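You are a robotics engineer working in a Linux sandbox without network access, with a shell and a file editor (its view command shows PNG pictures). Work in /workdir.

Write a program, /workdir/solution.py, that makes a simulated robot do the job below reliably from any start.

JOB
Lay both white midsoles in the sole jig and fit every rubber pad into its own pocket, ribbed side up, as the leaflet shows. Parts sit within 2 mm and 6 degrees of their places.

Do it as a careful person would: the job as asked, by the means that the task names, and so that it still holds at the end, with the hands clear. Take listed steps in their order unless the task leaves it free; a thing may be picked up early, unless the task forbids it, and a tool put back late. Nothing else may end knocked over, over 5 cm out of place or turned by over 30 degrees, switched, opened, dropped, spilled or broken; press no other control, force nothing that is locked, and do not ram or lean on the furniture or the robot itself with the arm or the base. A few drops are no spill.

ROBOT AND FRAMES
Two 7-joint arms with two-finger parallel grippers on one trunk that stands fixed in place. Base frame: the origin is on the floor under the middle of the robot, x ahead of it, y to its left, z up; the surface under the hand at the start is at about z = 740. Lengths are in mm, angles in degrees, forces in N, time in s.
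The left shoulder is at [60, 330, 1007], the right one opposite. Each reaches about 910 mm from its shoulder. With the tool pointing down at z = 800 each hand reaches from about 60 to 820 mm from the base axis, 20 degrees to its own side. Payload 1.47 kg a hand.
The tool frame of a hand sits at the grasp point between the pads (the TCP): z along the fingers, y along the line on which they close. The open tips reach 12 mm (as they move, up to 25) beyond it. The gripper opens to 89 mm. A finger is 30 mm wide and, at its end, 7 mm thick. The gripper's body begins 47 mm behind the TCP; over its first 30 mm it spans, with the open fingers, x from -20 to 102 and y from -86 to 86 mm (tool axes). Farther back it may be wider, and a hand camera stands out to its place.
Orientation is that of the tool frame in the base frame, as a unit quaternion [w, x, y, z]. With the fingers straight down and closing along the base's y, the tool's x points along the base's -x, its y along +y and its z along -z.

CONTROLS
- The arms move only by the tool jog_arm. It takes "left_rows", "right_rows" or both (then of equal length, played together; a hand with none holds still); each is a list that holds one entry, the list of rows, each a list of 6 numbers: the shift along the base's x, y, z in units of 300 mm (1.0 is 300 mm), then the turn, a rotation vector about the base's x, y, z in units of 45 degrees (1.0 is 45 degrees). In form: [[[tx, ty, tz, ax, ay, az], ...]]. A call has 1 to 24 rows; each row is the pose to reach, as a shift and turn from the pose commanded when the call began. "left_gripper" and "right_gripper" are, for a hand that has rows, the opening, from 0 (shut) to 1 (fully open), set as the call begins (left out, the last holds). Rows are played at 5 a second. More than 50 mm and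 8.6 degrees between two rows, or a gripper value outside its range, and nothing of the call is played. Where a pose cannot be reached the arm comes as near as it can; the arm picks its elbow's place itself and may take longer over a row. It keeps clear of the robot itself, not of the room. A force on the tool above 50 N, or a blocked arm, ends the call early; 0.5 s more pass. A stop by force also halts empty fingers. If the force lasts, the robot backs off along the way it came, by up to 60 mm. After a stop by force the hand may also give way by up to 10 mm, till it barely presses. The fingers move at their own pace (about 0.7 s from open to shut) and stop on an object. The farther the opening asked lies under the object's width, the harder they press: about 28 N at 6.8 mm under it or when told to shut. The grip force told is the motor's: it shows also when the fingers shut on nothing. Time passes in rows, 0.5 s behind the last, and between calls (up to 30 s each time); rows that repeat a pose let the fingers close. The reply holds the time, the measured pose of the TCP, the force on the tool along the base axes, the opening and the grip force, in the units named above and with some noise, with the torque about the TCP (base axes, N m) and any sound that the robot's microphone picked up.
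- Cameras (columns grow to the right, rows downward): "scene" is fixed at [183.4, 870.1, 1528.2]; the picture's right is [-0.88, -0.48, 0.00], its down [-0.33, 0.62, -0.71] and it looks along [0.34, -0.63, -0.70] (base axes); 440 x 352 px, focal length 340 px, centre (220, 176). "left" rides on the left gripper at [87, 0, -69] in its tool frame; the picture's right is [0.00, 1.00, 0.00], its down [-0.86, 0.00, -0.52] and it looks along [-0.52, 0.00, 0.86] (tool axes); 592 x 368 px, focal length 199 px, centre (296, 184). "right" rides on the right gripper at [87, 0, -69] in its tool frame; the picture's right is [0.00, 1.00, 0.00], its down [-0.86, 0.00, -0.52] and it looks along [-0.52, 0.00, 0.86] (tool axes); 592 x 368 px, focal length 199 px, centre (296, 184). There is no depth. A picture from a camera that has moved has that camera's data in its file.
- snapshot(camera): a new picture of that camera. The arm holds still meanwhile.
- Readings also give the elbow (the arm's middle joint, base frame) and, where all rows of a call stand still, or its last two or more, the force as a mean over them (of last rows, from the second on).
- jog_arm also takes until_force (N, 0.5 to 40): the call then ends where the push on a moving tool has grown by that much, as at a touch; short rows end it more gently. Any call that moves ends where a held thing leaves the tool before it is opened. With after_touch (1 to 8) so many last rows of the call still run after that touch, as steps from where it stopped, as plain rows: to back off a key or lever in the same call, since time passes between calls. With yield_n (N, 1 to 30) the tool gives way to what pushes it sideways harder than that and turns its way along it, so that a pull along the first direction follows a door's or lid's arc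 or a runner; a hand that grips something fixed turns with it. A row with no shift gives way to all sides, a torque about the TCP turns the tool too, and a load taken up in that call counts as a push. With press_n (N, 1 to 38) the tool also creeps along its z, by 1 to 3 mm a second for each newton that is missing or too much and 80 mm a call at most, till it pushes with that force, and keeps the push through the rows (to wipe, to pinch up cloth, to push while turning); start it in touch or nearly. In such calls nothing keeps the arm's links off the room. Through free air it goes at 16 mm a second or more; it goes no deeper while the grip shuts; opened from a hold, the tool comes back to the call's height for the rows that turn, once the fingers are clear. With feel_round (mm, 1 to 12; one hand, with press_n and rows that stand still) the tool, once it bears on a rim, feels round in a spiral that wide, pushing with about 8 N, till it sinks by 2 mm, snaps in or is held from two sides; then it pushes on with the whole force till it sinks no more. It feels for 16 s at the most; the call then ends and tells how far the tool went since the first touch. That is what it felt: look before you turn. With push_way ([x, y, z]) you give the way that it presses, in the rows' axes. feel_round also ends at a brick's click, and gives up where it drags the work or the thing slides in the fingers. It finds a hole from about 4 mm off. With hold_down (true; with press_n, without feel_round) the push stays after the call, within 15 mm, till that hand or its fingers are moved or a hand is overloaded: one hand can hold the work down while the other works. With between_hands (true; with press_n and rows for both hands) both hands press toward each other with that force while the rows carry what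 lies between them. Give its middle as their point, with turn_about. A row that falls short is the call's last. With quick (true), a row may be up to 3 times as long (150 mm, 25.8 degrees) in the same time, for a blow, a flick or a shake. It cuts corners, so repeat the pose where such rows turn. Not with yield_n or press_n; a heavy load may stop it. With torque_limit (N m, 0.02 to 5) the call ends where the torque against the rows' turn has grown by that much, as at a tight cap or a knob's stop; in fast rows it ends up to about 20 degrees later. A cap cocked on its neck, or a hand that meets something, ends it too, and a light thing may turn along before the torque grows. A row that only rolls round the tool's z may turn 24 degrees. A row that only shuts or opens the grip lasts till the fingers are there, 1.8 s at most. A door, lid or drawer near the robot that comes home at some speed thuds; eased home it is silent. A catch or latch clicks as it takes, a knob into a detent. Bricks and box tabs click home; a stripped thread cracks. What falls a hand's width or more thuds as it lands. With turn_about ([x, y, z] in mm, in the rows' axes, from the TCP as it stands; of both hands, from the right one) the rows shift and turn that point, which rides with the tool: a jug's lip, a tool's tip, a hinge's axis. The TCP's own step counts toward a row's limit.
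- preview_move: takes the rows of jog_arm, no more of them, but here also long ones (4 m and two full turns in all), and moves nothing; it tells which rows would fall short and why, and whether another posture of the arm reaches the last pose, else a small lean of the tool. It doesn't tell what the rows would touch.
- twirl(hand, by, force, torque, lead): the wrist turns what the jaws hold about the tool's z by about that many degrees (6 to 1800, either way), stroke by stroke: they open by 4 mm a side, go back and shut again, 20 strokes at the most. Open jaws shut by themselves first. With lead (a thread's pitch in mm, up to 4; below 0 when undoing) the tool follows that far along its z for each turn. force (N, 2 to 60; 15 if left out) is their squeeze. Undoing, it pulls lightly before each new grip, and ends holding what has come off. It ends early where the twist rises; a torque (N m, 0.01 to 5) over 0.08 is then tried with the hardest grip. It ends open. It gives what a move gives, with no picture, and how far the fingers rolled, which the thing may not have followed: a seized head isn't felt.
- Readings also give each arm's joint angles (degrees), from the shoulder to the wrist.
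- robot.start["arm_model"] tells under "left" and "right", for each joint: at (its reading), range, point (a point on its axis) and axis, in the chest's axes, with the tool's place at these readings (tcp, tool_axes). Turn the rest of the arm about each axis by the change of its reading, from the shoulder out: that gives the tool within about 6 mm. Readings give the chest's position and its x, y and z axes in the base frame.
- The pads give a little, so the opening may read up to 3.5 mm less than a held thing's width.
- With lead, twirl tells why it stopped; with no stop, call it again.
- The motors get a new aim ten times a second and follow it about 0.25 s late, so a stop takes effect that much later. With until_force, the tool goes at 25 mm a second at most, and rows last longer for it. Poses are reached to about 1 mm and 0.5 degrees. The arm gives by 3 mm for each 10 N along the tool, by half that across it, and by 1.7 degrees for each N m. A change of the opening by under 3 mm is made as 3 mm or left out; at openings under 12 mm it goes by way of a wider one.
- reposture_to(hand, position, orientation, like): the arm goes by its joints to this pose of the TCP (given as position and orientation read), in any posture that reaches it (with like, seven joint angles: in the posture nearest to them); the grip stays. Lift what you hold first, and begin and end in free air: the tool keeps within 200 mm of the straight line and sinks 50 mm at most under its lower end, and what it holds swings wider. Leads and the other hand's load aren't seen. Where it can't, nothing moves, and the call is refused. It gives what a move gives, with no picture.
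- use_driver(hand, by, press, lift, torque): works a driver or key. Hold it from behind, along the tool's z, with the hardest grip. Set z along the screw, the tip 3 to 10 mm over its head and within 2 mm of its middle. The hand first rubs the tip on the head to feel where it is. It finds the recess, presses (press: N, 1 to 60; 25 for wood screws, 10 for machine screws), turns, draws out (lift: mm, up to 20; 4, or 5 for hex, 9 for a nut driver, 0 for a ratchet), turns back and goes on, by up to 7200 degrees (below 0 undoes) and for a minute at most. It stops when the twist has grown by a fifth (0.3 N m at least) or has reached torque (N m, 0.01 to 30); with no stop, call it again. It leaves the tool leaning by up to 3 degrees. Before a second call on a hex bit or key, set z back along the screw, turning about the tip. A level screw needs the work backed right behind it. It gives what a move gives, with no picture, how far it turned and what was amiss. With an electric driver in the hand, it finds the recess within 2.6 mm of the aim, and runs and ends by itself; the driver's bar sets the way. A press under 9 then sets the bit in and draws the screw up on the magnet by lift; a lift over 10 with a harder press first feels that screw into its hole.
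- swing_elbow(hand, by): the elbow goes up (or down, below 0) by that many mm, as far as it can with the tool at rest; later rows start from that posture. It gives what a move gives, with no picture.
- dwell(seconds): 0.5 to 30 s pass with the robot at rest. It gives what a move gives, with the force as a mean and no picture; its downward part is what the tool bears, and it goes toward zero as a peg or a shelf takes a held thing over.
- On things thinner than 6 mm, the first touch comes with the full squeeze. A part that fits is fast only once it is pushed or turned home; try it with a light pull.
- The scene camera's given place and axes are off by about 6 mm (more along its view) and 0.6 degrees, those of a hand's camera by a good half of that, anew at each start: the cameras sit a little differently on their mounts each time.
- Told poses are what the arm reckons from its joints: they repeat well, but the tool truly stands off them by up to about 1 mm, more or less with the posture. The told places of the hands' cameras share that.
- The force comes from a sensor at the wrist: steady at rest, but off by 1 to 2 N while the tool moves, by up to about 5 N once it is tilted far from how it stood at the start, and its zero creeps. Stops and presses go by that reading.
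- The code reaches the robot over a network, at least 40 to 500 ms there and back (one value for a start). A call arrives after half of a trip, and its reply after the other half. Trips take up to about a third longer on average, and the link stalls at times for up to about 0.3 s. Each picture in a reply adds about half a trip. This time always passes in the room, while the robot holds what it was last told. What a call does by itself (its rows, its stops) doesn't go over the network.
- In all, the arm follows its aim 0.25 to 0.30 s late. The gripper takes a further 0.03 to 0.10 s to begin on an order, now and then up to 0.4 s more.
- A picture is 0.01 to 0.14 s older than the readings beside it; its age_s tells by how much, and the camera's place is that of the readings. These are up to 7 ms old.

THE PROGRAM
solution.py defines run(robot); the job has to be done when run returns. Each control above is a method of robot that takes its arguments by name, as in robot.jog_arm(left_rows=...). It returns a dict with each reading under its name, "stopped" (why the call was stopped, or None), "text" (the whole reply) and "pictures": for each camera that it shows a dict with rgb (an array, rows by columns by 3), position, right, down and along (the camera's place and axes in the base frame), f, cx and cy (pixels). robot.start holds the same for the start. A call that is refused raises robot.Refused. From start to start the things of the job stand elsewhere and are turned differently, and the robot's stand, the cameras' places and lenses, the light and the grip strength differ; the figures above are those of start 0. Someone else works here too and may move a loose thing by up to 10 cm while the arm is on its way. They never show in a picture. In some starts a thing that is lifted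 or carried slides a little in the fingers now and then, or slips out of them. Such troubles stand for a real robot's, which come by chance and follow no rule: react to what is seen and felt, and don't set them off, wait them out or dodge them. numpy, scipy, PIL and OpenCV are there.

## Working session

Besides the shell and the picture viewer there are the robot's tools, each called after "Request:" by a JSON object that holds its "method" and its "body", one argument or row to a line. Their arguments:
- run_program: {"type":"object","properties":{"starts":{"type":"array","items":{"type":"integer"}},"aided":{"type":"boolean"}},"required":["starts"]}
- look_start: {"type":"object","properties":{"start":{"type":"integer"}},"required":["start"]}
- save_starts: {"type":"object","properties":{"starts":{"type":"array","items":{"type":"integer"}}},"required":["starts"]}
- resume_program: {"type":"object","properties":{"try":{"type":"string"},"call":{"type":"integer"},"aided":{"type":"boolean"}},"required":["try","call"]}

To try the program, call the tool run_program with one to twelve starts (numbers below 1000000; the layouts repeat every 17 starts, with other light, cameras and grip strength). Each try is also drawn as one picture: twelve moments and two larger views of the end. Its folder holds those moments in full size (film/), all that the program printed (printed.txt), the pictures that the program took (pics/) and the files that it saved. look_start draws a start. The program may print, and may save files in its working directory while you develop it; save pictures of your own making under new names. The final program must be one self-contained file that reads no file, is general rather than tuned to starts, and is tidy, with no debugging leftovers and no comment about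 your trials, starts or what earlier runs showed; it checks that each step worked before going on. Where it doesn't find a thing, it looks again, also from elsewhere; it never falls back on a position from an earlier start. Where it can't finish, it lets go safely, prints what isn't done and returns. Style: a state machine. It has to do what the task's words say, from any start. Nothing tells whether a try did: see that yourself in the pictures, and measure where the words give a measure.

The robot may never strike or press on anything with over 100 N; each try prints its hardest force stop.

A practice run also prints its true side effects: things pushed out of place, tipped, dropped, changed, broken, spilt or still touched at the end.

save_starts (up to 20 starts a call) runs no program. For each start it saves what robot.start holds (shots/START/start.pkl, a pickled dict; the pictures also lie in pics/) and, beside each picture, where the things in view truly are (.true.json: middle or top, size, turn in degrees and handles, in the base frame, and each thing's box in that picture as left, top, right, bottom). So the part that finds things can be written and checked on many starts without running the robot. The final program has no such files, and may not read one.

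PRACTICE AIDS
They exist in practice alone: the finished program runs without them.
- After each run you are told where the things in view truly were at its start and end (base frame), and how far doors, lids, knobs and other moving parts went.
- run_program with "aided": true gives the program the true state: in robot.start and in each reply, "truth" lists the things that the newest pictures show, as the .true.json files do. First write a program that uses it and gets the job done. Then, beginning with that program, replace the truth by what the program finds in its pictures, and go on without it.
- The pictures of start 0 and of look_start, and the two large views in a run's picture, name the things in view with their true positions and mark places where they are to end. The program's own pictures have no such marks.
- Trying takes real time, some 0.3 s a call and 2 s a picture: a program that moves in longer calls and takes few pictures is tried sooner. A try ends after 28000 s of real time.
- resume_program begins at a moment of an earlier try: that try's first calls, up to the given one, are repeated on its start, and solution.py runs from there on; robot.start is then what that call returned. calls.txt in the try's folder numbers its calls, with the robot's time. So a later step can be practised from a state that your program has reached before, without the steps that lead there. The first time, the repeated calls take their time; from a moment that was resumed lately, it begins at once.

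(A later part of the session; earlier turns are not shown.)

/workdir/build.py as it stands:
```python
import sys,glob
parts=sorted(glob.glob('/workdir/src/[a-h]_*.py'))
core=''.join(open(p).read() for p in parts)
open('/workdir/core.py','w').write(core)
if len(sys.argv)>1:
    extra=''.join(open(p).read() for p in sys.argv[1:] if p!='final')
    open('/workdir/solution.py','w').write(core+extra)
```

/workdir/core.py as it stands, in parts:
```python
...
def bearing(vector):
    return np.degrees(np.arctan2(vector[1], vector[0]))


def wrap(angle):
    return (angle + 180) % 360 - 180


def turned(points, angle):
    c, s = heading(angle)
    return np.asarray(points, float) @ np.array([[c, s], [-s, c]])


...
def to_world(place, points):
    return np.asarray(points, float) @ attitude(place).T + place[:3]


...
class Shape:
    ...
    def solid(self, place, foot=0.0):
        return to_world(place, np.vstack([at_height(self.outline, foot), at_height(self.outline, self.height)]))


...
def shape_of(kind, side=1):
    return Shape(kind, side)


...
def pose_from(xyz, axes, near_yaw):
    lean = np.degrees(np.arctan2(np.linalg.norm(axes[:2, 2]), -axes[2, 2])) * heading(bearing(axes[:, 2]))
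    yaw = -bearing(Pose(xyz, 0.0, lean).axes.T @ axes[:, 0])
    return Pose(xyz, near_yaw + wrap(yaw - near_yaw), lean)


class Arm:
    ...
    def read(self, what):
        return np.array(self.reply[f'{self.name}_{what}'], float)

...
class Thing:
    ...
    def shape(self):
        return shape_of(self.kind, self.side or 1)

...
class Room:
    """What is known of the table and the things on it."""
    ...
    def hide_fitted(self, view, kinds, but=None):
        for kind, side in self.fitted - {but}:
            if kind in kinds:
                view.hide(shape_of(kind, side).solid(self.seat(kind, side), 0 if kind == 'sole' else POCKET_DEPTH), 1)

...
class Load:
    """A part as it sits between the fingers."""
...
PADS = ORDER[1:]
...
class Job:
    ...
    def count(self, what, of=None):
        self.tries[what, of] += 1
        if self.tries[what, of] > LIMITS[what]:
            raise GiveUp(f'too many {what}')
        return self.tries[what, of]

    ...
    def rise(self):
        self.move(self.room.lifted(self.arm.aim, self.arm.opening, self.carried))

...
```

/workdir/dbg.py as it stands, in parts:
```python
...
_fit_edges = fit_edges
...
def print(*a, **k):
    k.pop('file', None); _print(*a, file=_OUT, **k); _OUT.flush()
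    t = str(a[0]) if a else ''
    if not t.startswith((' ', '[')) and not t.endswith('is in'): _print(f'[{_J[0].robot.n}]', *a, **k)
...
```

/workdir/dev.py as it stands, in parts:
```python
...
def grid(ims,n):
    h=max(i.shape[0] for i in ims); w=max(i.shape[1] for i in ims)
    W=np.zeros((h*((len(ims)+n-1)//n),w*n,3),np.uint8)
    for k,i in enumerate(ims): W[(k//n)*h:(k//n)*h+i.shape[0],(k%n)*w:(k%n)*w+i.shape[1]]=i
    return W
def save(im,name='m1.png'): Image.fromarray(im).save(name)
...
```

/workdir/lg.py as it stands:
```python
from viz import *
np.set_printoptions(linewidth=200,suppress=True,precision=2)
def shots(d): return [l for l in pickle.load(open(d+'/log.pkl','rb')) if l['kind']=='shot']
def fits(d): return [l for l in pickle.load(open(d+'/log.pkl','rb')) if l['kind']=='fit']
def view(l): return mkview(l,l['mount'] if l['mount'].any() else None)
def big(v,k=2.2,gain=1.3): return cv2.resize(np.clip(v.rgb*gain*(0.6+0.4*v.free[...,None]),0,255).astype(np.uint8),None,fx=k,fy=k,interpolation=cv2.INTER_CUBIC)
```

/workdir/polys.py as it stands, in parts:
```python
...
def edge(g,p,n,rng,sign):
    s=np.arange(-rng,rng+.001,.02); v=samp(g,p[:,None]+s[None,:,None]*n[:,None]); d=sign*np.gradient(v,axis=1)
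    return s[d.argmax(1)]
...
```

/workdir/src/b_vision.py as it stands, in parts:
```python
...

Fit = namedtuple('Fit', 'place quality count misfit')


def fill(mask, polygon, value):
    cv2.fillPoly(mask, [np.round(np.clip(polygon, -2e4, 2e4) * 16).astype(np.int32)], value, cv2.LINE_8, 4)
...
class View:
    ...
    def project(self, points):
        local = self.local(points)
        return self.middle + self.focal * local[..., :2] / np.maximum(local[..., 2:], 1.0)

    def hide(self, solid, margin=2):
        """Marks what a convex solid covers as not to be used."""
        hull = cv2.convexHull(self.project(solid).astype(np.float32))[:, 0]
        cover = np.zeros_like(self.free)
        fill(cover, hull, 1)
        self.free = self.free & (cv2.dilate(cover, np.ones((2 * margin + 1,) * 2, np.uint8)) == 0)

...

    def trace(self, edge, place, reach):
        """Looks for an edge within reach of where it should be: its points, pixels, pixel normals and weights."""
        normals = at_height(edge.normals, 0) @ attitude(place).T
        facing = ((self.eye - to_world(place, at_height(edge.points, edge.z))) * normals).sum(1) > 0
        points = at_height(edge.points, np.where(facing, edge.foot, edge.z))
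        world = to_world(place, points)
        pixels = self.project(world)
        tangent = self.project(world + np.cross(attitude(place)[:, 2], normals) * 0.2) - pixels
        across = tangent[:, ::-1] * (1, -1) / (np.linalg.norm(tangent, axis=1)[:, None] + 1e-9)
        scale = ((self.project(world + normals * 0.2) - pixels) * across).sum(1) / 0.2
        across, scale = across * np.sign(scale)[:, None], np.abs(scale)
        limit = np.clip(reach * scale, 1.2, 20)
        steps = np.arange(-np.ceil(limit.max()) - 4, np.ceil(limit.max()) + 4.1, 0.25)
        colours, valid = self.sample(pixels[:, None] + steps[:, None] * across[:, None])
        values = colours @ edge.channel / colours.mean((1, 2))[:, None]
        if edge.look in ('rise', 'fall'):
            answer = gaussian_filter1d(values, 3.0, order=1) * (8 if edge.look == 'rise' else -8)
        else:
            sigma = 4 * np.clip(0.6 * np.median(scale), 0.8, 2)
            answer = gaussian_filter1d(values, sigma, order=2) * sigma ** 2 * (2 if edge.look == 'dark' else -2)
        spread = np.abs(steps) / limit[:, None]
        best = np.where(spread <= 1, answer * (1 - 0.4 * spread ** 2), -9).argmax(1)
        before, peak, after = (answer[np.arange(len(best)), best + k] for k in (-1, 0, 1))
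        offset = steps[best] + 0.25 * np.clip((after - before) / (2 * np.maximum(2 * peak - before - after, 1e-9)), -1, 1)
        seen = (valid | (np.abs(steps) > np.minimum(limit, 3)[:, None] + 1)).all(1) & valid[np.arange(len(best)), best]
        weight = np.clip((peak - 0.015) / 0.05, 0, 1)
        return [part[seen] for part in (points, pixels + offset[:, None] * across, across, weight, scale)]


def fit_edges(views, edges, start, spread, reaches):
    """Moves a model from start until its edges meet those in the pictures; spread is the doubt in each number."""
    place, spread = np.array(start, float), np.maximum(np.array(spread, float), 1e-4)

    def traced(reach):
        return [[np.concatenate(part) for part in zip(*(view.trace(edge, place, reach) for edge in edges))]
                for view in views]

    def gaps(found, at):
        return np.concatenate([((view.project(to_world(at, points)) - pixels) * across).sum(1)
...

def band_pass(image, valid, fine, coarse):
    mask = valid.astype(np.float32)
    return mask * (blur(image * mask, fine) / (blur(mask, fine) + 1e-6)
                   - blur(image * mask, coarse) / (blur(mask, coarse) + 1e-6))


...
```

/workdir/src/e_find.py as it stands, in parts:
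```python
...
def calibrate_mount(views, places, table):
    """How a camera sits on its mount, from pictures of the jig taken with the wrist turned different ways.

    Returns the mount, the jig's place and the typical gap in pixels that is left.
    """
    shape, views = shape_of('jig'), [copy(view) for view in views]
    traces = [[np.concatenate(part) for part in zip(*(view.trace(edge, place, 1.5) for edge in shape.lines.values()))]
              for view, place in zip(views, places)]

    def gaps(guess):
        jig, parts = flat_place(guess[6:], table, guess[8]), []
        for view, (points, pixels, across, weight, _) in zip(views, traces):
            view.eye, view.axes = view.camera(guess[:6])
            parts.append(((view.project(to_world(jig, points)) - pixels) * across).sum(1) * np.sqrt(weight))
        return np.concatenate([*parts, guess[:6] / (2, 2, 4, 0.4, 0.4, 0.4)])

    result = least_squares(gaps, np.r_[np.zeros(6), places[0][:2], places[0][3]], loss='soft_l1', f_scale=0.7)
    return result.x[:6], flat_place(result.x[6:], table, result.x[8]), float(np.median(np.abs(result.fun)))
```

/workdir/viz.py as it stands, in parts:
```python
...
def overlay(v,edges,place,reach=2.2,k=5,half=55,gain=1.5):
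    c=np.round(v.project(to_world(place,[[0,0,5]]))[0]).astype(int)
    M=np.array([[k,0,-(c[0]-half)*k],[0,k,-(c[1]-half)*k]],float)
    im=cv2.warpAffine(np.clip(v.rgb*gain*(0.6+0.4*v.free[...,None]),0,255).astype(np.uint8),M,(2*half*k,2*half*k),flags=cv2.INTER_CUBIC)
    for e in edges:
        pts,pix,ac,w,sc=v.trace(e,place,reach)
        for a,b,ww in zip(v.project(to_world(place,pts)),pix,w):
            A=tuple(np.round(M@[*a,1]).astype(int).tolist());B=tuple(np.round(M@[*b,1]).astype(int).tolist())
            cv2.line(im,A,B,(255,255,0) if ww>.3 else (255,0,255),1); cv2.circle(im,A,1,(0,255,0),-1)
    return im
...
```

View /workdir/m1.png

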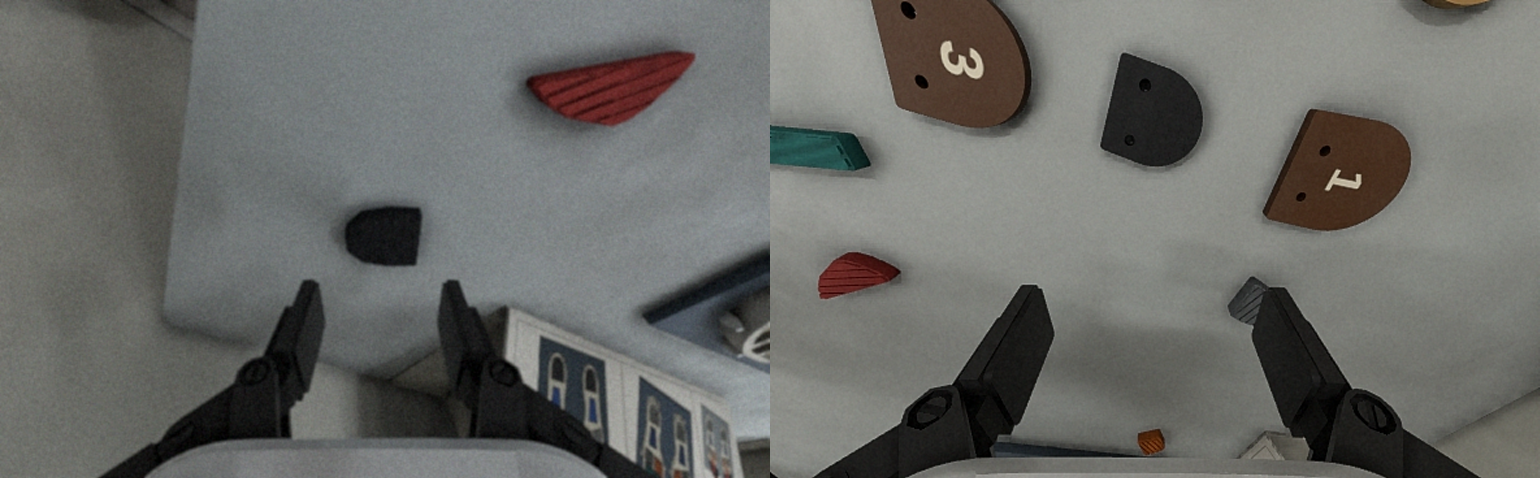

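```bash
cd /workdir && cat > t18.py <<'E'
from lg import *
import sys,collections
D=collections.defaultdict(list)
for d in sys.argv[1:]:
    S=shots(d); F=fits(d)
    for i,l in enumerate(S):
        if l['state']!='aim' or l['thing'][0]=='sole': continue
        fs=[f for f in F if f['shot']==i and f['who']=='refit_sole']
        if not fs or fs[0]['fit'][1]<.6: continue
        sole=fs[0]['fit'][0]; kind=l['thing'][0]; at=l['load']
        near=lambda n,p:min([t for t in l['truth'] if n in t['name'] and 'jig' not in t['name']],key=lambda t:np.linalg.norm(t['centre'][:2]-p[:2]),default=None)
        tp,ts=near(kind,at),near('midsole',sole)
        if tp is None or ts is None: continue
        R=Rotation.from_quat(np.roll(l['reply'][l['hand']+'_orientation'],-1)).as_matrix(); yaw=bearing(-R[:,0])
        ep=np.array(tp['centre'])-at[:3]-(0,0,5); es=np.array(ts['centre'])-sole[:3]-(0,0,9)
        side=l['side']; dy=wrap(tp['yaw']-at[3]); ds=wrap(ts['yaw']-sole[3])
        D[kind].append((turned(ep[:2],-yaw),turned(es[:2],-yaw),wrap(at[3]-yaw),side,dy,ds,ep[2]))
for k,v in D.items():
    A=[];b=[];bp=[];bs=[]
    for ep,es,rel,side,dy,ds,z in v:
        Rm=turned(np.eye(2),rel).T@np.diag([side,1]); A.append(np.c_[np.eye(2),Rm]); b.append(ep-es); bp.append(ep); bs.append(es)
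    A=np.vstack(A); out=[]
    for bb in b,bp,bs:
        x=np.linalg.lstsq(A,np.concatenate(bb),rcond=None)[0]; out+=[x,round(np.std(np.concatenate(bb)-A@x),2)]
    print(k,len(v),'rel',*out[:2],'pad',*out[2:4],'sole',*out[4:],'yaw',np.round([np.mean([(x[4]-x[5])*x[3] for x in v]),np.std([(x[4]-x[5])*x[3] for x in v])],1),'z',round(np.mean([x[6] for x in v]),1))
    s=shape_of(k); print('    bbox centre',(s.outline.min(0)+s.outline.max(0))/2)
E
python t18.py runs/015*
```

```text
arch 12 rel [-0.05 -0.01 -0.05 -1.14] 0.43 pad [ 0.35 -0.05  0.   -0.72] 0.46 sole [ 0.4  -0.04  0.06  0.41] 0.45 yaw [-0.2  0.4] z 0.0
    bbox centre [-0.  0.]
heel 13 rel [ 0.22  0.12 -0.   -1.59] 0.67 pad [ 0.44  0.06  0.13 -1.02] 0.35 sole [ 0.22 -0.06  0.13  0.57] 0.66 yaw [-0.3  0.8] z -0.2
    bbox centre [0. 0.]
outer 11 rel [-0.42  0.07 -0.59  0.11] 0.34 pad [-0.02  0.07 -0.23  0.19] 0.34 sole [ 0.4  -0.01  0.36  0.07] 0.34 yaw [0.  0.4] z 0.1
    bbox centre [ 0.01 -0.07]
inner 8 rel [-0.53  0.1   0.03 -0.41] 0.43 pad [-0.22  0.16  0.02 -0.5 ] 0.42 sole [ 0.31  0.06 -0.   -0.09] 0.35 yaw [-0.2  0.3] z 0.4
    bbox centre [-0.07 -0.01]
toe 11 rel [-0.57 -0.02  0.47  1.3 ] 0.69 pad [-0.1   0.16  0.46  0.83] 0.52 sole [ 0.47  0.18 -0.02 -0.47] 0.47 yaw [-0.9  1.2] z 0.2
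    bbox centre [0.46 0.57]
flex 7 rel [ 0.31 -0.13 -0.2   0.82] 0.45 pad [ 0.22 -0.23 -0.41  0.5 ] 0.34 sole [-0.1  -0.09 -0.21 -0.32] 0.42 yaw [-0.2  1. ] z 0.1
    bbox centre [-0.16  0.06]
```

```bash
cd /workdir && cat > t19.py <<'E'
from lg import *
import sys,collections
D=collections.defaultdict(list)
for d in sys.argv[1:]:
    S=shots(d); F=fits(d)
    for f in F:
        if f['who'] not in('approach','grip'): continue
        l=S[f['shot']]; kind,side,_=l['thing']; at=f['fit'][0]
        tp=min([t for t in l['truth'] if kind in t['name'] and 'jig' not in t['name']],key=lambda t:np.linalg.norm(t['centre'][:2]-at[:2]),default=None)
        if tp is None or np.linalg.norm(tp['centre'][:2]-at[:2])>5: continue
        R=Rotation.from_quat(np.roll(l['reply'][l['hand']+'_orientation'],-1)).as_matrix(); yaw=bearing(-R[:,0])
        D[kind,f['who']+' truth-fit'].append((turned(tp['centre'][:2]-at[:2],-yaw),wrap(at[3]-yaw),side,wrap(tp['yaw']-at[3])*side))
        D[kind,f['who']+' fit-start'].append((turned(at[:2]-f['start'][:2],-yaw),wrap(at[3]-yaw),side,(at[3]-f['start'][3])*side))
for k,v in sorted(D.items()):
    A=np.vstack([np.c_[np.eye(2),turned(np.eye(2),rel).T@np.diag([side,1])] for e,rel,side,_ in v]); b=np.concatenate([x[0] for x in v])
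    x=np.linalg.lstsq(A,b,rcond=None)[0]
    print(k,len(v),x,round(np.std(b-A@x),2),'yaw',np.round([np.mean([q[3] for q in v]),np.std([q[3] for q in v])],1))
E
python t19.py runs/015*
```

```text
('arch', 'approach fit-start') 12 [-0.23 -0.09  0.14  0.39] 0.51 yaw [-0.1  0.2]
('arch', 'approach truth-fit') 12 [ 0.1  -0.07  0.06 -0.07] 0.32 yaw [-0.   0.5]
('arch', 'grip fit-start') 12 [-0.15  0.09  0.06  0.72] 0.36 yaw [0.4 0.3]
('arch', 'grip truth-fit') 12 [ 0.24 -0.28 -0.   -0.56] 0.49 yaw [-0.1  0.4]
('flex', 'approach fit-start') 14 [ 0.11 -0.    0.21  0.03] 0.4 yaw [-0.1  0.3]
('flex', 'approach truth-fit') 14 [ 0.09 -0.13 -0.28  0.22] 0.47 yaw [-0.1  0.4]
('flex', 'grip fit-start') 8 [-0.14  0.15  0.3  -0.42] 0.21 yaw [-0.   0.8]
('flex', 'grip truth-fit') 8 [ 0.21  0.15 -0.4   0.39] 0.4 yaw [-0.1  0.7]
('heel', 'approach fit-start') 20 [-0.12 -0.11  0.04  0.11] 0.38 yaw [0.  0.2]
('heel', 'approach truth-fit') 20 [ 0.27  0.08 -0.26  0.12] 0.52 yaw [-0.2  0.3]
('heel', 'grip fit-start') 14 [-0.37 -0.07 -0.08  1.1 ] 0.26 yaw [-0.2  0.7]
('heel', 'grip truth-fit') 14 [ 0.46 -0.07 -0.19 -1.06] 0.41 yaw [0.  0.8]
('inner', 'approach fit-start') 16 [-0.16 -0.03 -0.   -0.1 ] 0.53 yaw [0.3 0.4]
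('inner', 'approach truth-fit') 16 [ 0.18  0.07 -0.01 -0.15] 0.49 yaw [-0.2  0.5]
('inner', 'grip fit-start') 12 [ 0.21 -0.03  0.02  0.41] 0.32 yaw [-0.2  0.4]
('inner', 'grip truth-fit') 12 [-0.07  0.16 -0.03 -0.48] 0.6 yaw [-0.1  0.2]
('outer', 'approach fit-start') 19 [-0.28  0.15 -0.02  0.33] 0.39 yaw [0.4 0.5]
('outer', 'approach truth-fit') 19 [ 0.13 -0.16 -0.06 -0.32] 0.5 yaw [-0.4  0.4]
('outer', 'grip fit-start') 16 [ 0.13 -0.    0.01 -0.22] 0.29 yaw [-0.6  0.3]
('outer', 'grip truth-fit') 16 [ 0.2  -0.11  0.04 -0.02] 0.47 yaw [-0.   0.5]
('sole', 'approach fit-start') 13 [-0.37  0.15 -0.2  -0.52] 0.24 yaw [-0.   0.2]
('sole', 'approach truth-fit') 13 [ 0.22 -0.09  0.08  0.23] 0.49 yaw [-0.1  0.5]
('sole', 'grip fit-start') 13 [-0.14 -0.01  0.02  0.03] 0.17 yaw [-0.   0.1]
('sole', 'grip truth-fit') 13 [ 0.24 -0.06  0.19  0.21] 0.49 yaw [-0.1  0.5]
('toe', 'approach fit-start') 12 [-0.11  0.09  0.17  0.17] 0.5 yaw [0.1 0.3]
('toe', 'approach truth-fit') 12 [ 0.22 -0.03  0.49  0.66] 0.4 yaw [-0.4  0.6]
('toe', 'grip fit-start') 11 [ 0.23 -0.05  0.03 -0.26] 0.25 yaw [0.7 1.4]
('toe', 'grip truth-fit') 11 [-0.12  0.05  0.28  0.78] 0.37 yaw [-1.1  1.5]
```

```bash
cd /workdir && python - <<'E'
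def sub(f,a,b):
    s=open(f).read(); assert s.count(a)==1,(f,a,s.count(a)); open(f,'w').write(s.replace(a,b))
s=open('src/b_vision.py').read()
a=s.index('def fit_edges'); b=s.index('def band_pass')
s=s[:a]+'''def fit_edges(views, edges, start, spread, reaches, turn=0.0):
    """Moves a model from start until its edges meet those in the pictures.

    spread is the doubt in each number of the place, with x and y turned by `turn`. Blur makes dark things look a
    little larger or smaller; that swell, in pixels, is found along with the place.
    """
    ways = np.diag(np.maximum([*spread, 0.4], 1e-4))
    ways[:2, :2] = turned(ways[:2, :2], turn)
    first, steps = np.r_[start, 0.0], np.zeros(7)

    def gaps(found, at):
        return np.concatenate([((view.project(to_world(at[:6], trace.points)) - trace.pixels) * trace.across).sum(1)
                               + at[6] * trace.rise for view, trace in zip(views, found)])

    for reach in (*reaches, None):
        guess = first + steps @ ways
        found = [view.trace(edges, guess[:6], reach or 2.2) for view in views]
        weight, scale = np.concatenate([(trace.weight, trace.scale) for trace in found], 1)
        if weight.sum() < 12:
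            return Fit(guess[:6], 0.0, len(weight), 9.0)
        for _ in range(3 if reach else 0):
            guess = first + steps @ ways
            gap = gaps(found, guess)
            slope = np.column_stack([(gaps(found, guess + 0.01 * way) - gap) / 0.01 for way in ways])
            trust = weight / (1 + (gap / np.maximum(0.3 * reach * scale, 0.4)) ** 2) * 100 / weight.sum()
            steps = steps - np.linalg.solve(slope.T @ (slope * trust[:, None]) + np.eye(7), slope.T @ (trust * gap) + steps)
    gap = np.abs(gaps(found, guess)) / np.maximum(scale, 1.3)
    return Fit(guess[:6], float(np.mean((gap < 0.6) & (weight > 0.3))), len(gap),
               float(np.average(np.minimum(gap, 1.2) ** 2, weights=weight)))


'''+s[b:]
open('src/b_vision.py','w').write(s)
sub('src/b_vision.py','''    def trace(self, edge, place, reach):
        """Looks for an edge within reach of where it should be: its points, pixels, pixel normals and weights."""
''','''    def trace(self, edges, place, reach):
        """Looks for edges within reach of where they should be."""
        return Trace(*map(np.concatenate, zip(*(self._trace(edge, place, reach) for edge in edges))))

    def _trace(self, edge, place, reach):
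''')
sub('src/b_vision.py','''        if edge.look in ('rise', 'fall'):
            answer = gaussian_filter1d(values, 3.0, order=1) * (8 if edge.look == 'rise' else -8)
''','''        rise = np.full(len(points), {'rise': 1.0, 'fall': -1.0}.get(edge.look, 0.0))
        if rise.any():
            answer = gaussian_filter1d(values, 3.0, order=1) * 8 * rise[:, None]
''')
sub('src/b_vision.py','across, across, weight, scale)]','across, across, weight, scale, rise)]')
sub('src/b_vision.py','''Fit = namedtuple('Fit', 'place quality count misfit')
''','''Fit = namedtuple('Fit', 'place quality count misfit')
# Points of a model, the pixels where they were found, the pixel normals, how clear each is, pixels per mm, polarity.
Trace = namedtuple('Trace', 'points pixels across weight scale rise')
''')
sub('src/e_find.py','''    traces = [[np.concatenate(part) for part in zip(*(view.trace(edge, place, 1.5) for edge in shape.lines.values()))]
              for view, place in zip(views, places)]
''','''    traces = [view.trace(shape.lines.values(), place, 1.5) for view, place in zip(views, places)]
''')
sub('src/e_find.py','(points, pixels, across, weight, _)','(points, pixels, across, weight, *_)')
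sub('viz.py','pts,pix,ac,w,sc=v.trace(e,place,reach)','pts,pix,ac,w,*_=v.trace([e],place,reach)')
sub('dbg.py','''def fit_edges(views, edges, start, spread, reaches):
    f = _fit_edges(views, edges, start, spread, reaches)''','''def fit_edges(views, edges, start, *a, **k):
    f = _fit_edges(views, edges, start, *a, **k)''')
E
python build.py; cat > t19.py <<'E'
from lg import *
import sys,collections
D=collections.defaultdict(list); Q=collections.defaultdict(list)
for d in sys.argv[1:]:
    S=shots(d); F=fits(d)
    for f in F:
        if f['who'] not in('approach','grip','aim'): continue
        l=S[f['shot']]; kind,side,_=l['thing']; sh=shape_of(kind,side)
        R=Rotation.from_quat(np.roll(l['reply'][l['hand']+'_orientation'],-1)).as_matrix(); yaw=bearing(-R[:,0])
        v=view(l); start=f['start'].copy()
        if f['who']=='approach': g=fit_edges([v],sh.edges,start,(2,2,0,2,0,0),(3.5,2,1.2))
        elif f['who']=='grip':
            start[3]+=(yaw+90-sh.grips[0].line-start[3]+90)%180-90
            g=fit_edges([v],sh.edges,start,(1.5,.1,0,.1,0,0),(2.5,1.5,1),yaw); held=Load(sh,g.place,pose_from(np.array(l['reply'][l['hand']+'_position']),R,0))
        else:
            start=held.place(pose_from(np.array(l['reply'][l['hand']+'_position']),R,0))
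            g=fit_edges([v],sh.edges,start,(1.5,.1,0,.1,0,0),(2.5,1.5,1),yaw)
            dd=turned(g.place[:2]-start[:2],-yaw)[0]
            if abs(dd)>.6: print(d,l['call'],kind,round(dd,1),round(g.quality,2))
        at=g.place; Q[kind,f['who']].append((g.quality,f['fit'][1]))
        tp=min([t for t in l['truth'] if kind in t['name'] and 'jig' not in t['name']],key=lambda t:np.linalg.norm(t['centre'][:2]-at[:2]),default=None)
        if tp is None or np.linalg.norm(tp['centre'][:2]-at[:2])>5 or f['who']=='aim': continue
        D[kind,f['who']+' truth-fit'].append((turned(tp['centre'][:2]-at[:2],-yaw),wrap(at[3]-yaw),side,wrap(tp['yaw']-at[3])*side))
        if f['who']=='grip': D[kind,f['who']+' fit-start'].append((turned(at[:2]-start[:2],-yaw),wrap(at[3]-yaw),side,(at[3]-start[3])*side))
for k,v in sorted(D.items()):
    A=np.vstack([np.c_[np.eye(2),turned(np.eye(2),rel).T@np.diag([side,1])] for e,rel,side,_ in v]); b=np.concatenate([x[0] for x in v])
    x=np.linalg.lstsq(A,b,rcond=None)[0]
    print(k,len(v),x,round(np.std(b-A@x),2),'yaw',np.round([np.mean([q[3] for q in v]),np.std([q[3] for q in v])],1))
print({k:np.round(np.min(v,0),2).tolist() for k,v in sorted(Q.items())})
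E
python t19.py runs/015*
```

```text
runs/015_start3 364 inner -3.8 0.65
runs/015_start4 310 outer -1.8 0.72
runs/015_start4 452 inner 0.7 0.94
('arch', 'approach truth-fit') 12 [ 0.13 -0.07  0.06 -0.08] 0.32 yaw [-0.   0.5]
('arch', 'grip fit-start') 12 [-0.15  0.    0.05 -0.  ] 0.17 yaw [0. 0.]
('arch', 'grip truth-fit') 12 [ 0.25 -0.19  0.    0.16] 0.38 yaw [0.1 0.4]
('flex', 'approach truth-fit') 14 [ 0.12 -0.15 -0.23  0.23] 0.47 yaw [-0.1  0.4]
('flex', 'grip fit-start') 8 [-0.42  0.07  0.13 -0.06] 0.18 yaw [-0.  0.]
('flex', 'grip truth-fit') 8 [ 0.5   0.24 -0.23  0.03] 0.38 yaw [-0.1  0.2]
('heel', 'approach truth-fit') 20 [ 0.42  0.02 -0.19  0.04] 0.51 yaw [-0.1  0.3]
('heel', 'grip fit-start') 14 [-0.32  0.   -0.07  0.03] 0.24 yaw [-0.  0.]
('heel', 'grip truth-fit') 14 [ 0.41 -0.14 -0.2   0.01] 0.4 yaw [-0.2  0.3]
('inner', 'approach truth-fit') 16 [ 0.22  0.09 -0.01 -0.17] 0.49 yaw [-0.3  0.5]
('inner', 'grip fit-start') 12 [ 0.09 -0.    0.    0.01] 0.15 yaw [-0.  0.]
('inner', 'grip truth-fit') 12 [ 0.05  0.13 -0.01 -0.07] 0.49 yaw [-0.4  0.3]
('outer', 'approach truth-fit') 19 [ 0.14 -0.17 -0.06 -0.35] 0.51 yaw [-0.5  0.5]
('outer', 'grip fit-start') 16 [ 0.05 -0.   -0.02 -0.01] 0.15 yaw [-0.  0.]
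('outer', 'grip truth-fit') 16 [ 0.27 -0.11  0.08 -0.23] 0.39 yaw [-0.6  0.5]
('sole', 'approach truth-fit') 13 [ 0.22 -0.1   0.08  0.23] 0.49 yaw [-0.1  0.5]
('sole', 'grip fit-start') 13 [-0.12 -0.01 -0.01  0.06] 0.1 yaw [0.  0.1]
('sole', 'grip truth-fit') 13 [ 0.22 -0.06  0.21  0.18] 0.48 yaw [-0.1  0.5]
('toe', 'approach truth-fit') 12 [ 0.31 -0.02  0.52  0.69] 0.4 yaw [-0.4  0.6]
('toe', 'grip fit-start') 11 [-0.13 -0.   -0.05 -0.01] 0.16 yaw [-0.  0.]
('toe', 'grip truth-fit') 11 [0.25 0.   0.36 0.54] 0.29 yaw [-0.5  0.3]
{('arch', 'aim'): [0.93, 0.92], ('arch', 'approach'): [1.0, 1.0], ('arch', 'grip'): [0.94, 0.91], ('flex', 'aim'): [0.91, 0.84], ('flex', 'approach'): [0.91, 0.8], ('flex', 'grip'): [0.91, 0.87], ('heel', 'aim'): [0.78, 0.78], ('heel', 'approach'): [0.98, 0.53], ('heel', 'grip'): [0.8, 0.84], ('inner', 'aim'): [0.65, 0.54], ('inner', 'approach'): [0.96, 0.89], ('inner', 'grip'): [0.96, 0.93], ('outer', 'aim'): [0.59, 0.56], ('outer', 'approach'): [0.76, 0.76], ('outer', 'grip'): [0.94, 0.94], ('sole', 'aim'): [0.49, 0.6], ('sole', 'approach'): [0.93, 0.93], ('sole', 'grip'): [0.49, 0.59], ('toe', 'aim'): [0.89, 0.92], ('toe', 'approach'): [0.98, 0.78], ('toe', 'grip'): [0.91, 0.92]}
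```

```bash
cd /workdir && cat > t20.py <<'E'
from lg import *
import sys
ims=[]
for d in sys.argv[1:]:
    S=shots(d); F=fits(d)
    for f in F:
        if f['who'] not in('grip','aim') or f['part']!='sole': continue
        l=S[f['shot']]; kind,side,_=l['thing']; sh=shape_of(kind,side); v=view(l)
        g=fit_edges([v],sh.edges,f['start'],(1.5,1.5,0,2,0,0),(2.5,1.5,1)); h=fit_edges([v],sh.edges,f['start'],(1.5,1.5,1.5,2,1,1),(2.5,1.5,1))
        print(d[-7:],f['who'],round(g.quality,2),g.place-f['start'],round(h.quality,2),h.place-f['start'])
        if g.quality<.7: ims.append(overlay(v,sh.edges,g.place,k=3,half=130))
if ims: dev.save(dev.grid(ims[:2],2))
E
python t20.py runs/015_start[03456]
```

```text
_start0 grip 0.86 [-0.05  0.01 -0.   -0.01 -0.    0.  ] 0.98 [-0.05 -0.03 -0.64 -0.02  0.1  -0.05]
_start0 aim 0.86 [-0.    0.02 -0.   -0.   -0.    0.  ] 0.97 [-0.   -0.02 -0.63 -0.01  0.09 -0.05]
_start0 grip 0.77 [ 0.31 -0.07 -0.    0.03 -0.   -0.  ] 0.96 [ 0.35 -0.08 -0.83  0.1   0.18  0.02]
_start0 aim 0.78 [ 0.02 -0.04 -0.    0.05 -0.   -0.  ] 0.99 [ 0.04  0.02 -0.81  0.06  0.16  0.11]
_start3 grip 0.8 [ 0.1   0.1  -0.   -0.28 -0.    0.  ] 0.94 [ 0.13  0.01 -0.58 -0.22  0.24 -0.15]
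_start3 aim 0.84 [-0.   -0.07 -0.    0.03 -0.    0.  ] 0.97 [ 0.04 -0.07 -0.53  0.    0.23 -0.06]
_start3 grip 0.85 [ 0.22  0.28 -0.   -0.13 -0.   -0.  ] 0.99 [ 0.27  0.27 -0.57 -0.09  0.21 -0.08]
_start3 aim 0.78 [ 0.01  0.01 -0.    0.02 -0.   -0.  ] 0.89 [ 0.07  0.02 -0.61  0.03  0.28  0.  ]
_start4 grip 0.88 [ 0.18  0.17 -0.   -0.02 -0.   -0.  ] 1.0 [ 0.19  0.18 -0.56 -0.06  0.18 -0.09]
_start4 aim 0.82 [ 0.01  0.04 -0.   -0.04 -0.    0.  ] 0.96 [ 0.02  0.   -0.58 -0.04  0.23 -0.16]
_start4 grip 0.87 [ 0.46  0.22 -0.    0.05 -0.   -0.  ] 0.97 [ 0.47  0.22 -0.61  0.01  0.18 -0.08]
_start4 aim 0.81 [ 0.01  0.04 -0.   -0.05 -0.    0.  ] 0.95 [ 0.02  0.01 -0.64 -0.05  0.22 -0.13]
_start4 grip 0.82 [ 0.22  0.18 -0.    0.04 -0.   -0.  ] 0.99 [ 0.27  0.19 -0.61  0.07  0.24  0.  ]
_start4 aim 0.8 [ 0.    0.04 -0.   -0.   -0.   -0.  ] 0.96 [ 0.06  0.01 -0.6   0.06  0.26 -0.  ]
_start5 grip 0.82 [ 0.05 -0.16 -0.   -0.04 -0.    0.  ] 1.0 [ 0.07 -0.18 -0.72 -0.06  0.14 -0.  ]
_start5 aim 0.78 [-0.    0.02 -0.   -0.03 -0.    0.  ] 0.95 [ 0.03 -0.03 -0.76 -0.01  0.19 -0.07]
_start5 grip 0.81 [ 0.06 -0.09 -0.   -0.08 -0.   -0.  ] 0.99 [ 0.07 -0.14 -0.8   0.01  0.15 -0.14]
_start5 aim 0.81 [ 0.01  0.02 -0.   -0.   -0.   -0.  ] 0.99 [ 0.03 -0.04 -0.78  0.1   0.17 -0.09]
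_start6 grip 0.79 [ 0.07  0.15 -0.    0.07 -0.    0.  ] 0.93 [ 0.12  0.16 -0.61  0.04  0.1  -0.08]
_start6 aim 0.75 [ 0.02  0.03 -0.   -0.02 -0.    0.  ] 0.88 [-0.01  0.01 -0.68 -0.05  0.12 -0.05]
_start6 grip 0.55 [ 0.03  0.04 -0.    0.14 -0.    0.  ] 0.96 [ 0.47 -0.17 -1.15 -0.01 -0.16  0.01]
_start6 aim 0.52 [ 0.08 -0.   -0.    0.1  -0.    0.  ] 0.96 [-0.02 -0.53 -1.16 -0.11 -0.2   0.01]
```

View /workdir/m1.png

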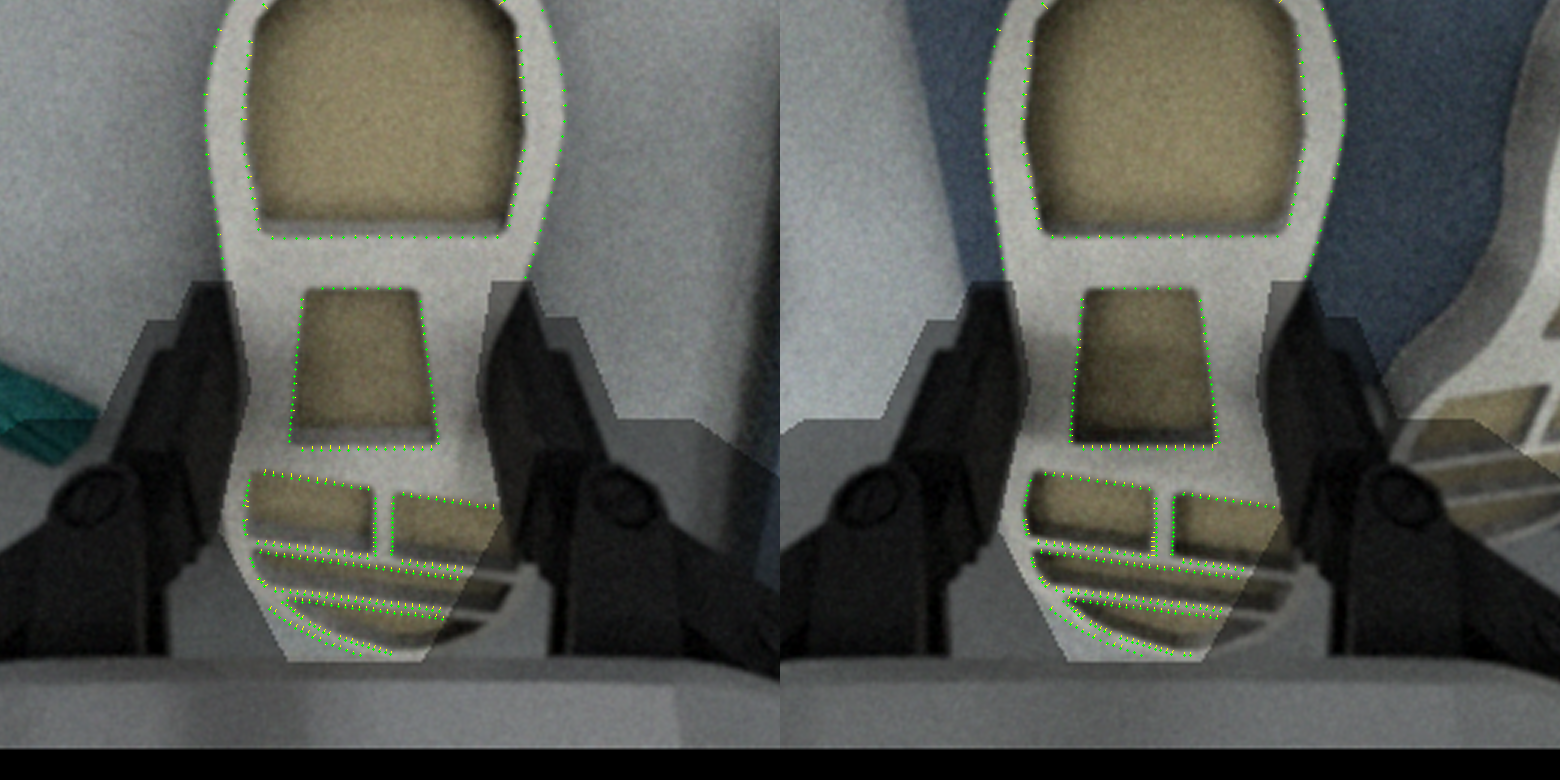

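```bash
cd /workdir && cat > t20.py <<'E'
from lg import *
import sys,collections
for d in sys.argv[1:]:
    S=shots(d); F=fits(d); Z=collections.defaultdict(list)
    for f in F:
        l=S[f['shot']]
        if not (f['who']=='refit_sole' and f['state']=='aim' and f['part']!='sole' or f['who']=='approach' and f['part']=='sole') or f['fit'][1]<.7: continue
        kind=f['part']; v=view(l); room=Room(); room.soles=l['soles']; room.fitted=l['fitted']
        if kind!='sole':
            side=l['side']; sh=shape_of('sole',side); v.hide(shape_of(kind,l['thing'][1]).solid(l['load'])); room.hide_fitted(v,PADS)
            edges=[sh.rim,*(lip for k,lip in sh.lips.items() if (k,side) not in room.fitted)]
        else: sh=shape_of('sole',l['thing'][1]); edges=sh.edges
        g=fit_edges([v],edges,f['start'],(2,2,0,1,0,0),(3.5,2,1.5)); h=fit_edges([v],edges,f['start'],(2,2,1.5,1,0,0),(3.5,2,1.5))
        R=Rotation.from_quat(np.roll(l['reply'][l['hand']+'_orientation'],-1)).as_matrix(); yaw=bearing(-R[:,0])
        Z[l['hand'],kind=='sole'].append((round(h.place[2]-f['start'][2],1),round(turned(h.place[:2]-g.place[:2],-yaw)[0],1)))
    print(d[-7:],S[-1]['table'],{k:np.array(v).T.tolist() for k,v in Z.items()})
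E
python t20.py runs/015_start[023456]
```

```text
_start0 740.0676271769553 {('left', True): [[-0.6, -0.5], [0.0, 0.0]], ('left', False): [[-0.5, -0.4, -0.1], [0.3, 0.2, 0.0]], ('right', False): [[-0.1, 0.1], [0.1, -0.0]]}
_start2 739.865759578677 {('left', True): [[0.1, -0.1], [-0.0, 0.0]], ('right', False): [[-0.4, 0.1, -0.1, -0.2], [0.2, -0.1, 0.1, 0.1]], ('left', False): [[0.0, 0.2, 0.2, 0.2, 0.5, 0.3, -0.0, 0.3], [-0.0, -0.1, -0.1, -0.1, -0.3, -0.1, 0.0, -0.2]]}
_start3 739.8036335915779 {('left', True): [[0.1, 0.0], [-0.0, -0.0]], ('left', False): [[-0.0, 0.3, 0.2], [0.0, -0.2, -0.0]], ('right', False): [[-0.7, -0.7, -0.6], [0.3, 0.4, 0.2]]}
_start4 740.2612354817038 {('left', True): [[-0.5, -0.5], [0.0, 0.0]], ('right', True): [[-0.0], [0.0]], ('left', False): [[-0.7, -0.9, -0.6, -0.2, -0.1, 0.2, 0.0], [0.3, 0.5, 0.2, 0.1, 0.1, -0.1, -0.0]], ('right', False): [[-0.4, 0.4, 0.1, 0.3, -0.1, 0.1], [0.2, -0.2, -0.0, -0.1, 0.0, -0.0]]}
_start5 739.6846576724269 {('left', True): [[-0.3], [0.0]], ('right', True): [[-0.2], [0.0]], ('right', False): [[-0.1, 0.3, 0.3, 0.3, 0.3], [0.1, -0.1, -0.1, -0.2, -0.2]], ('left', False): [[-0.3, -0.2, -0.3, -0.4, -0.2, 0.1, -0.4, -0.2], [0.1, 0.1, 0.1, 0.2, 0.1, -0.0, 0.2, 0.1]]}
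_start6 739.6888936561311 {('left', True): [[-0.1], [0.0]], ('right', True): [[-0.8], [0.5]], ('left', False): [[0.2, 0.2, 0.2, -0.0, 0.3, 0.7, 0.6, 0.2, 0.8, 0.3, 0.4, 0.6], [-0.1, -0.1, -0.1, 0.0, -0.2, -0.2, -0.2, -0.0, -0.5, -0.1, -0.2, -0.4]], ('right', False): [[-0.2], [0.1]]}
```

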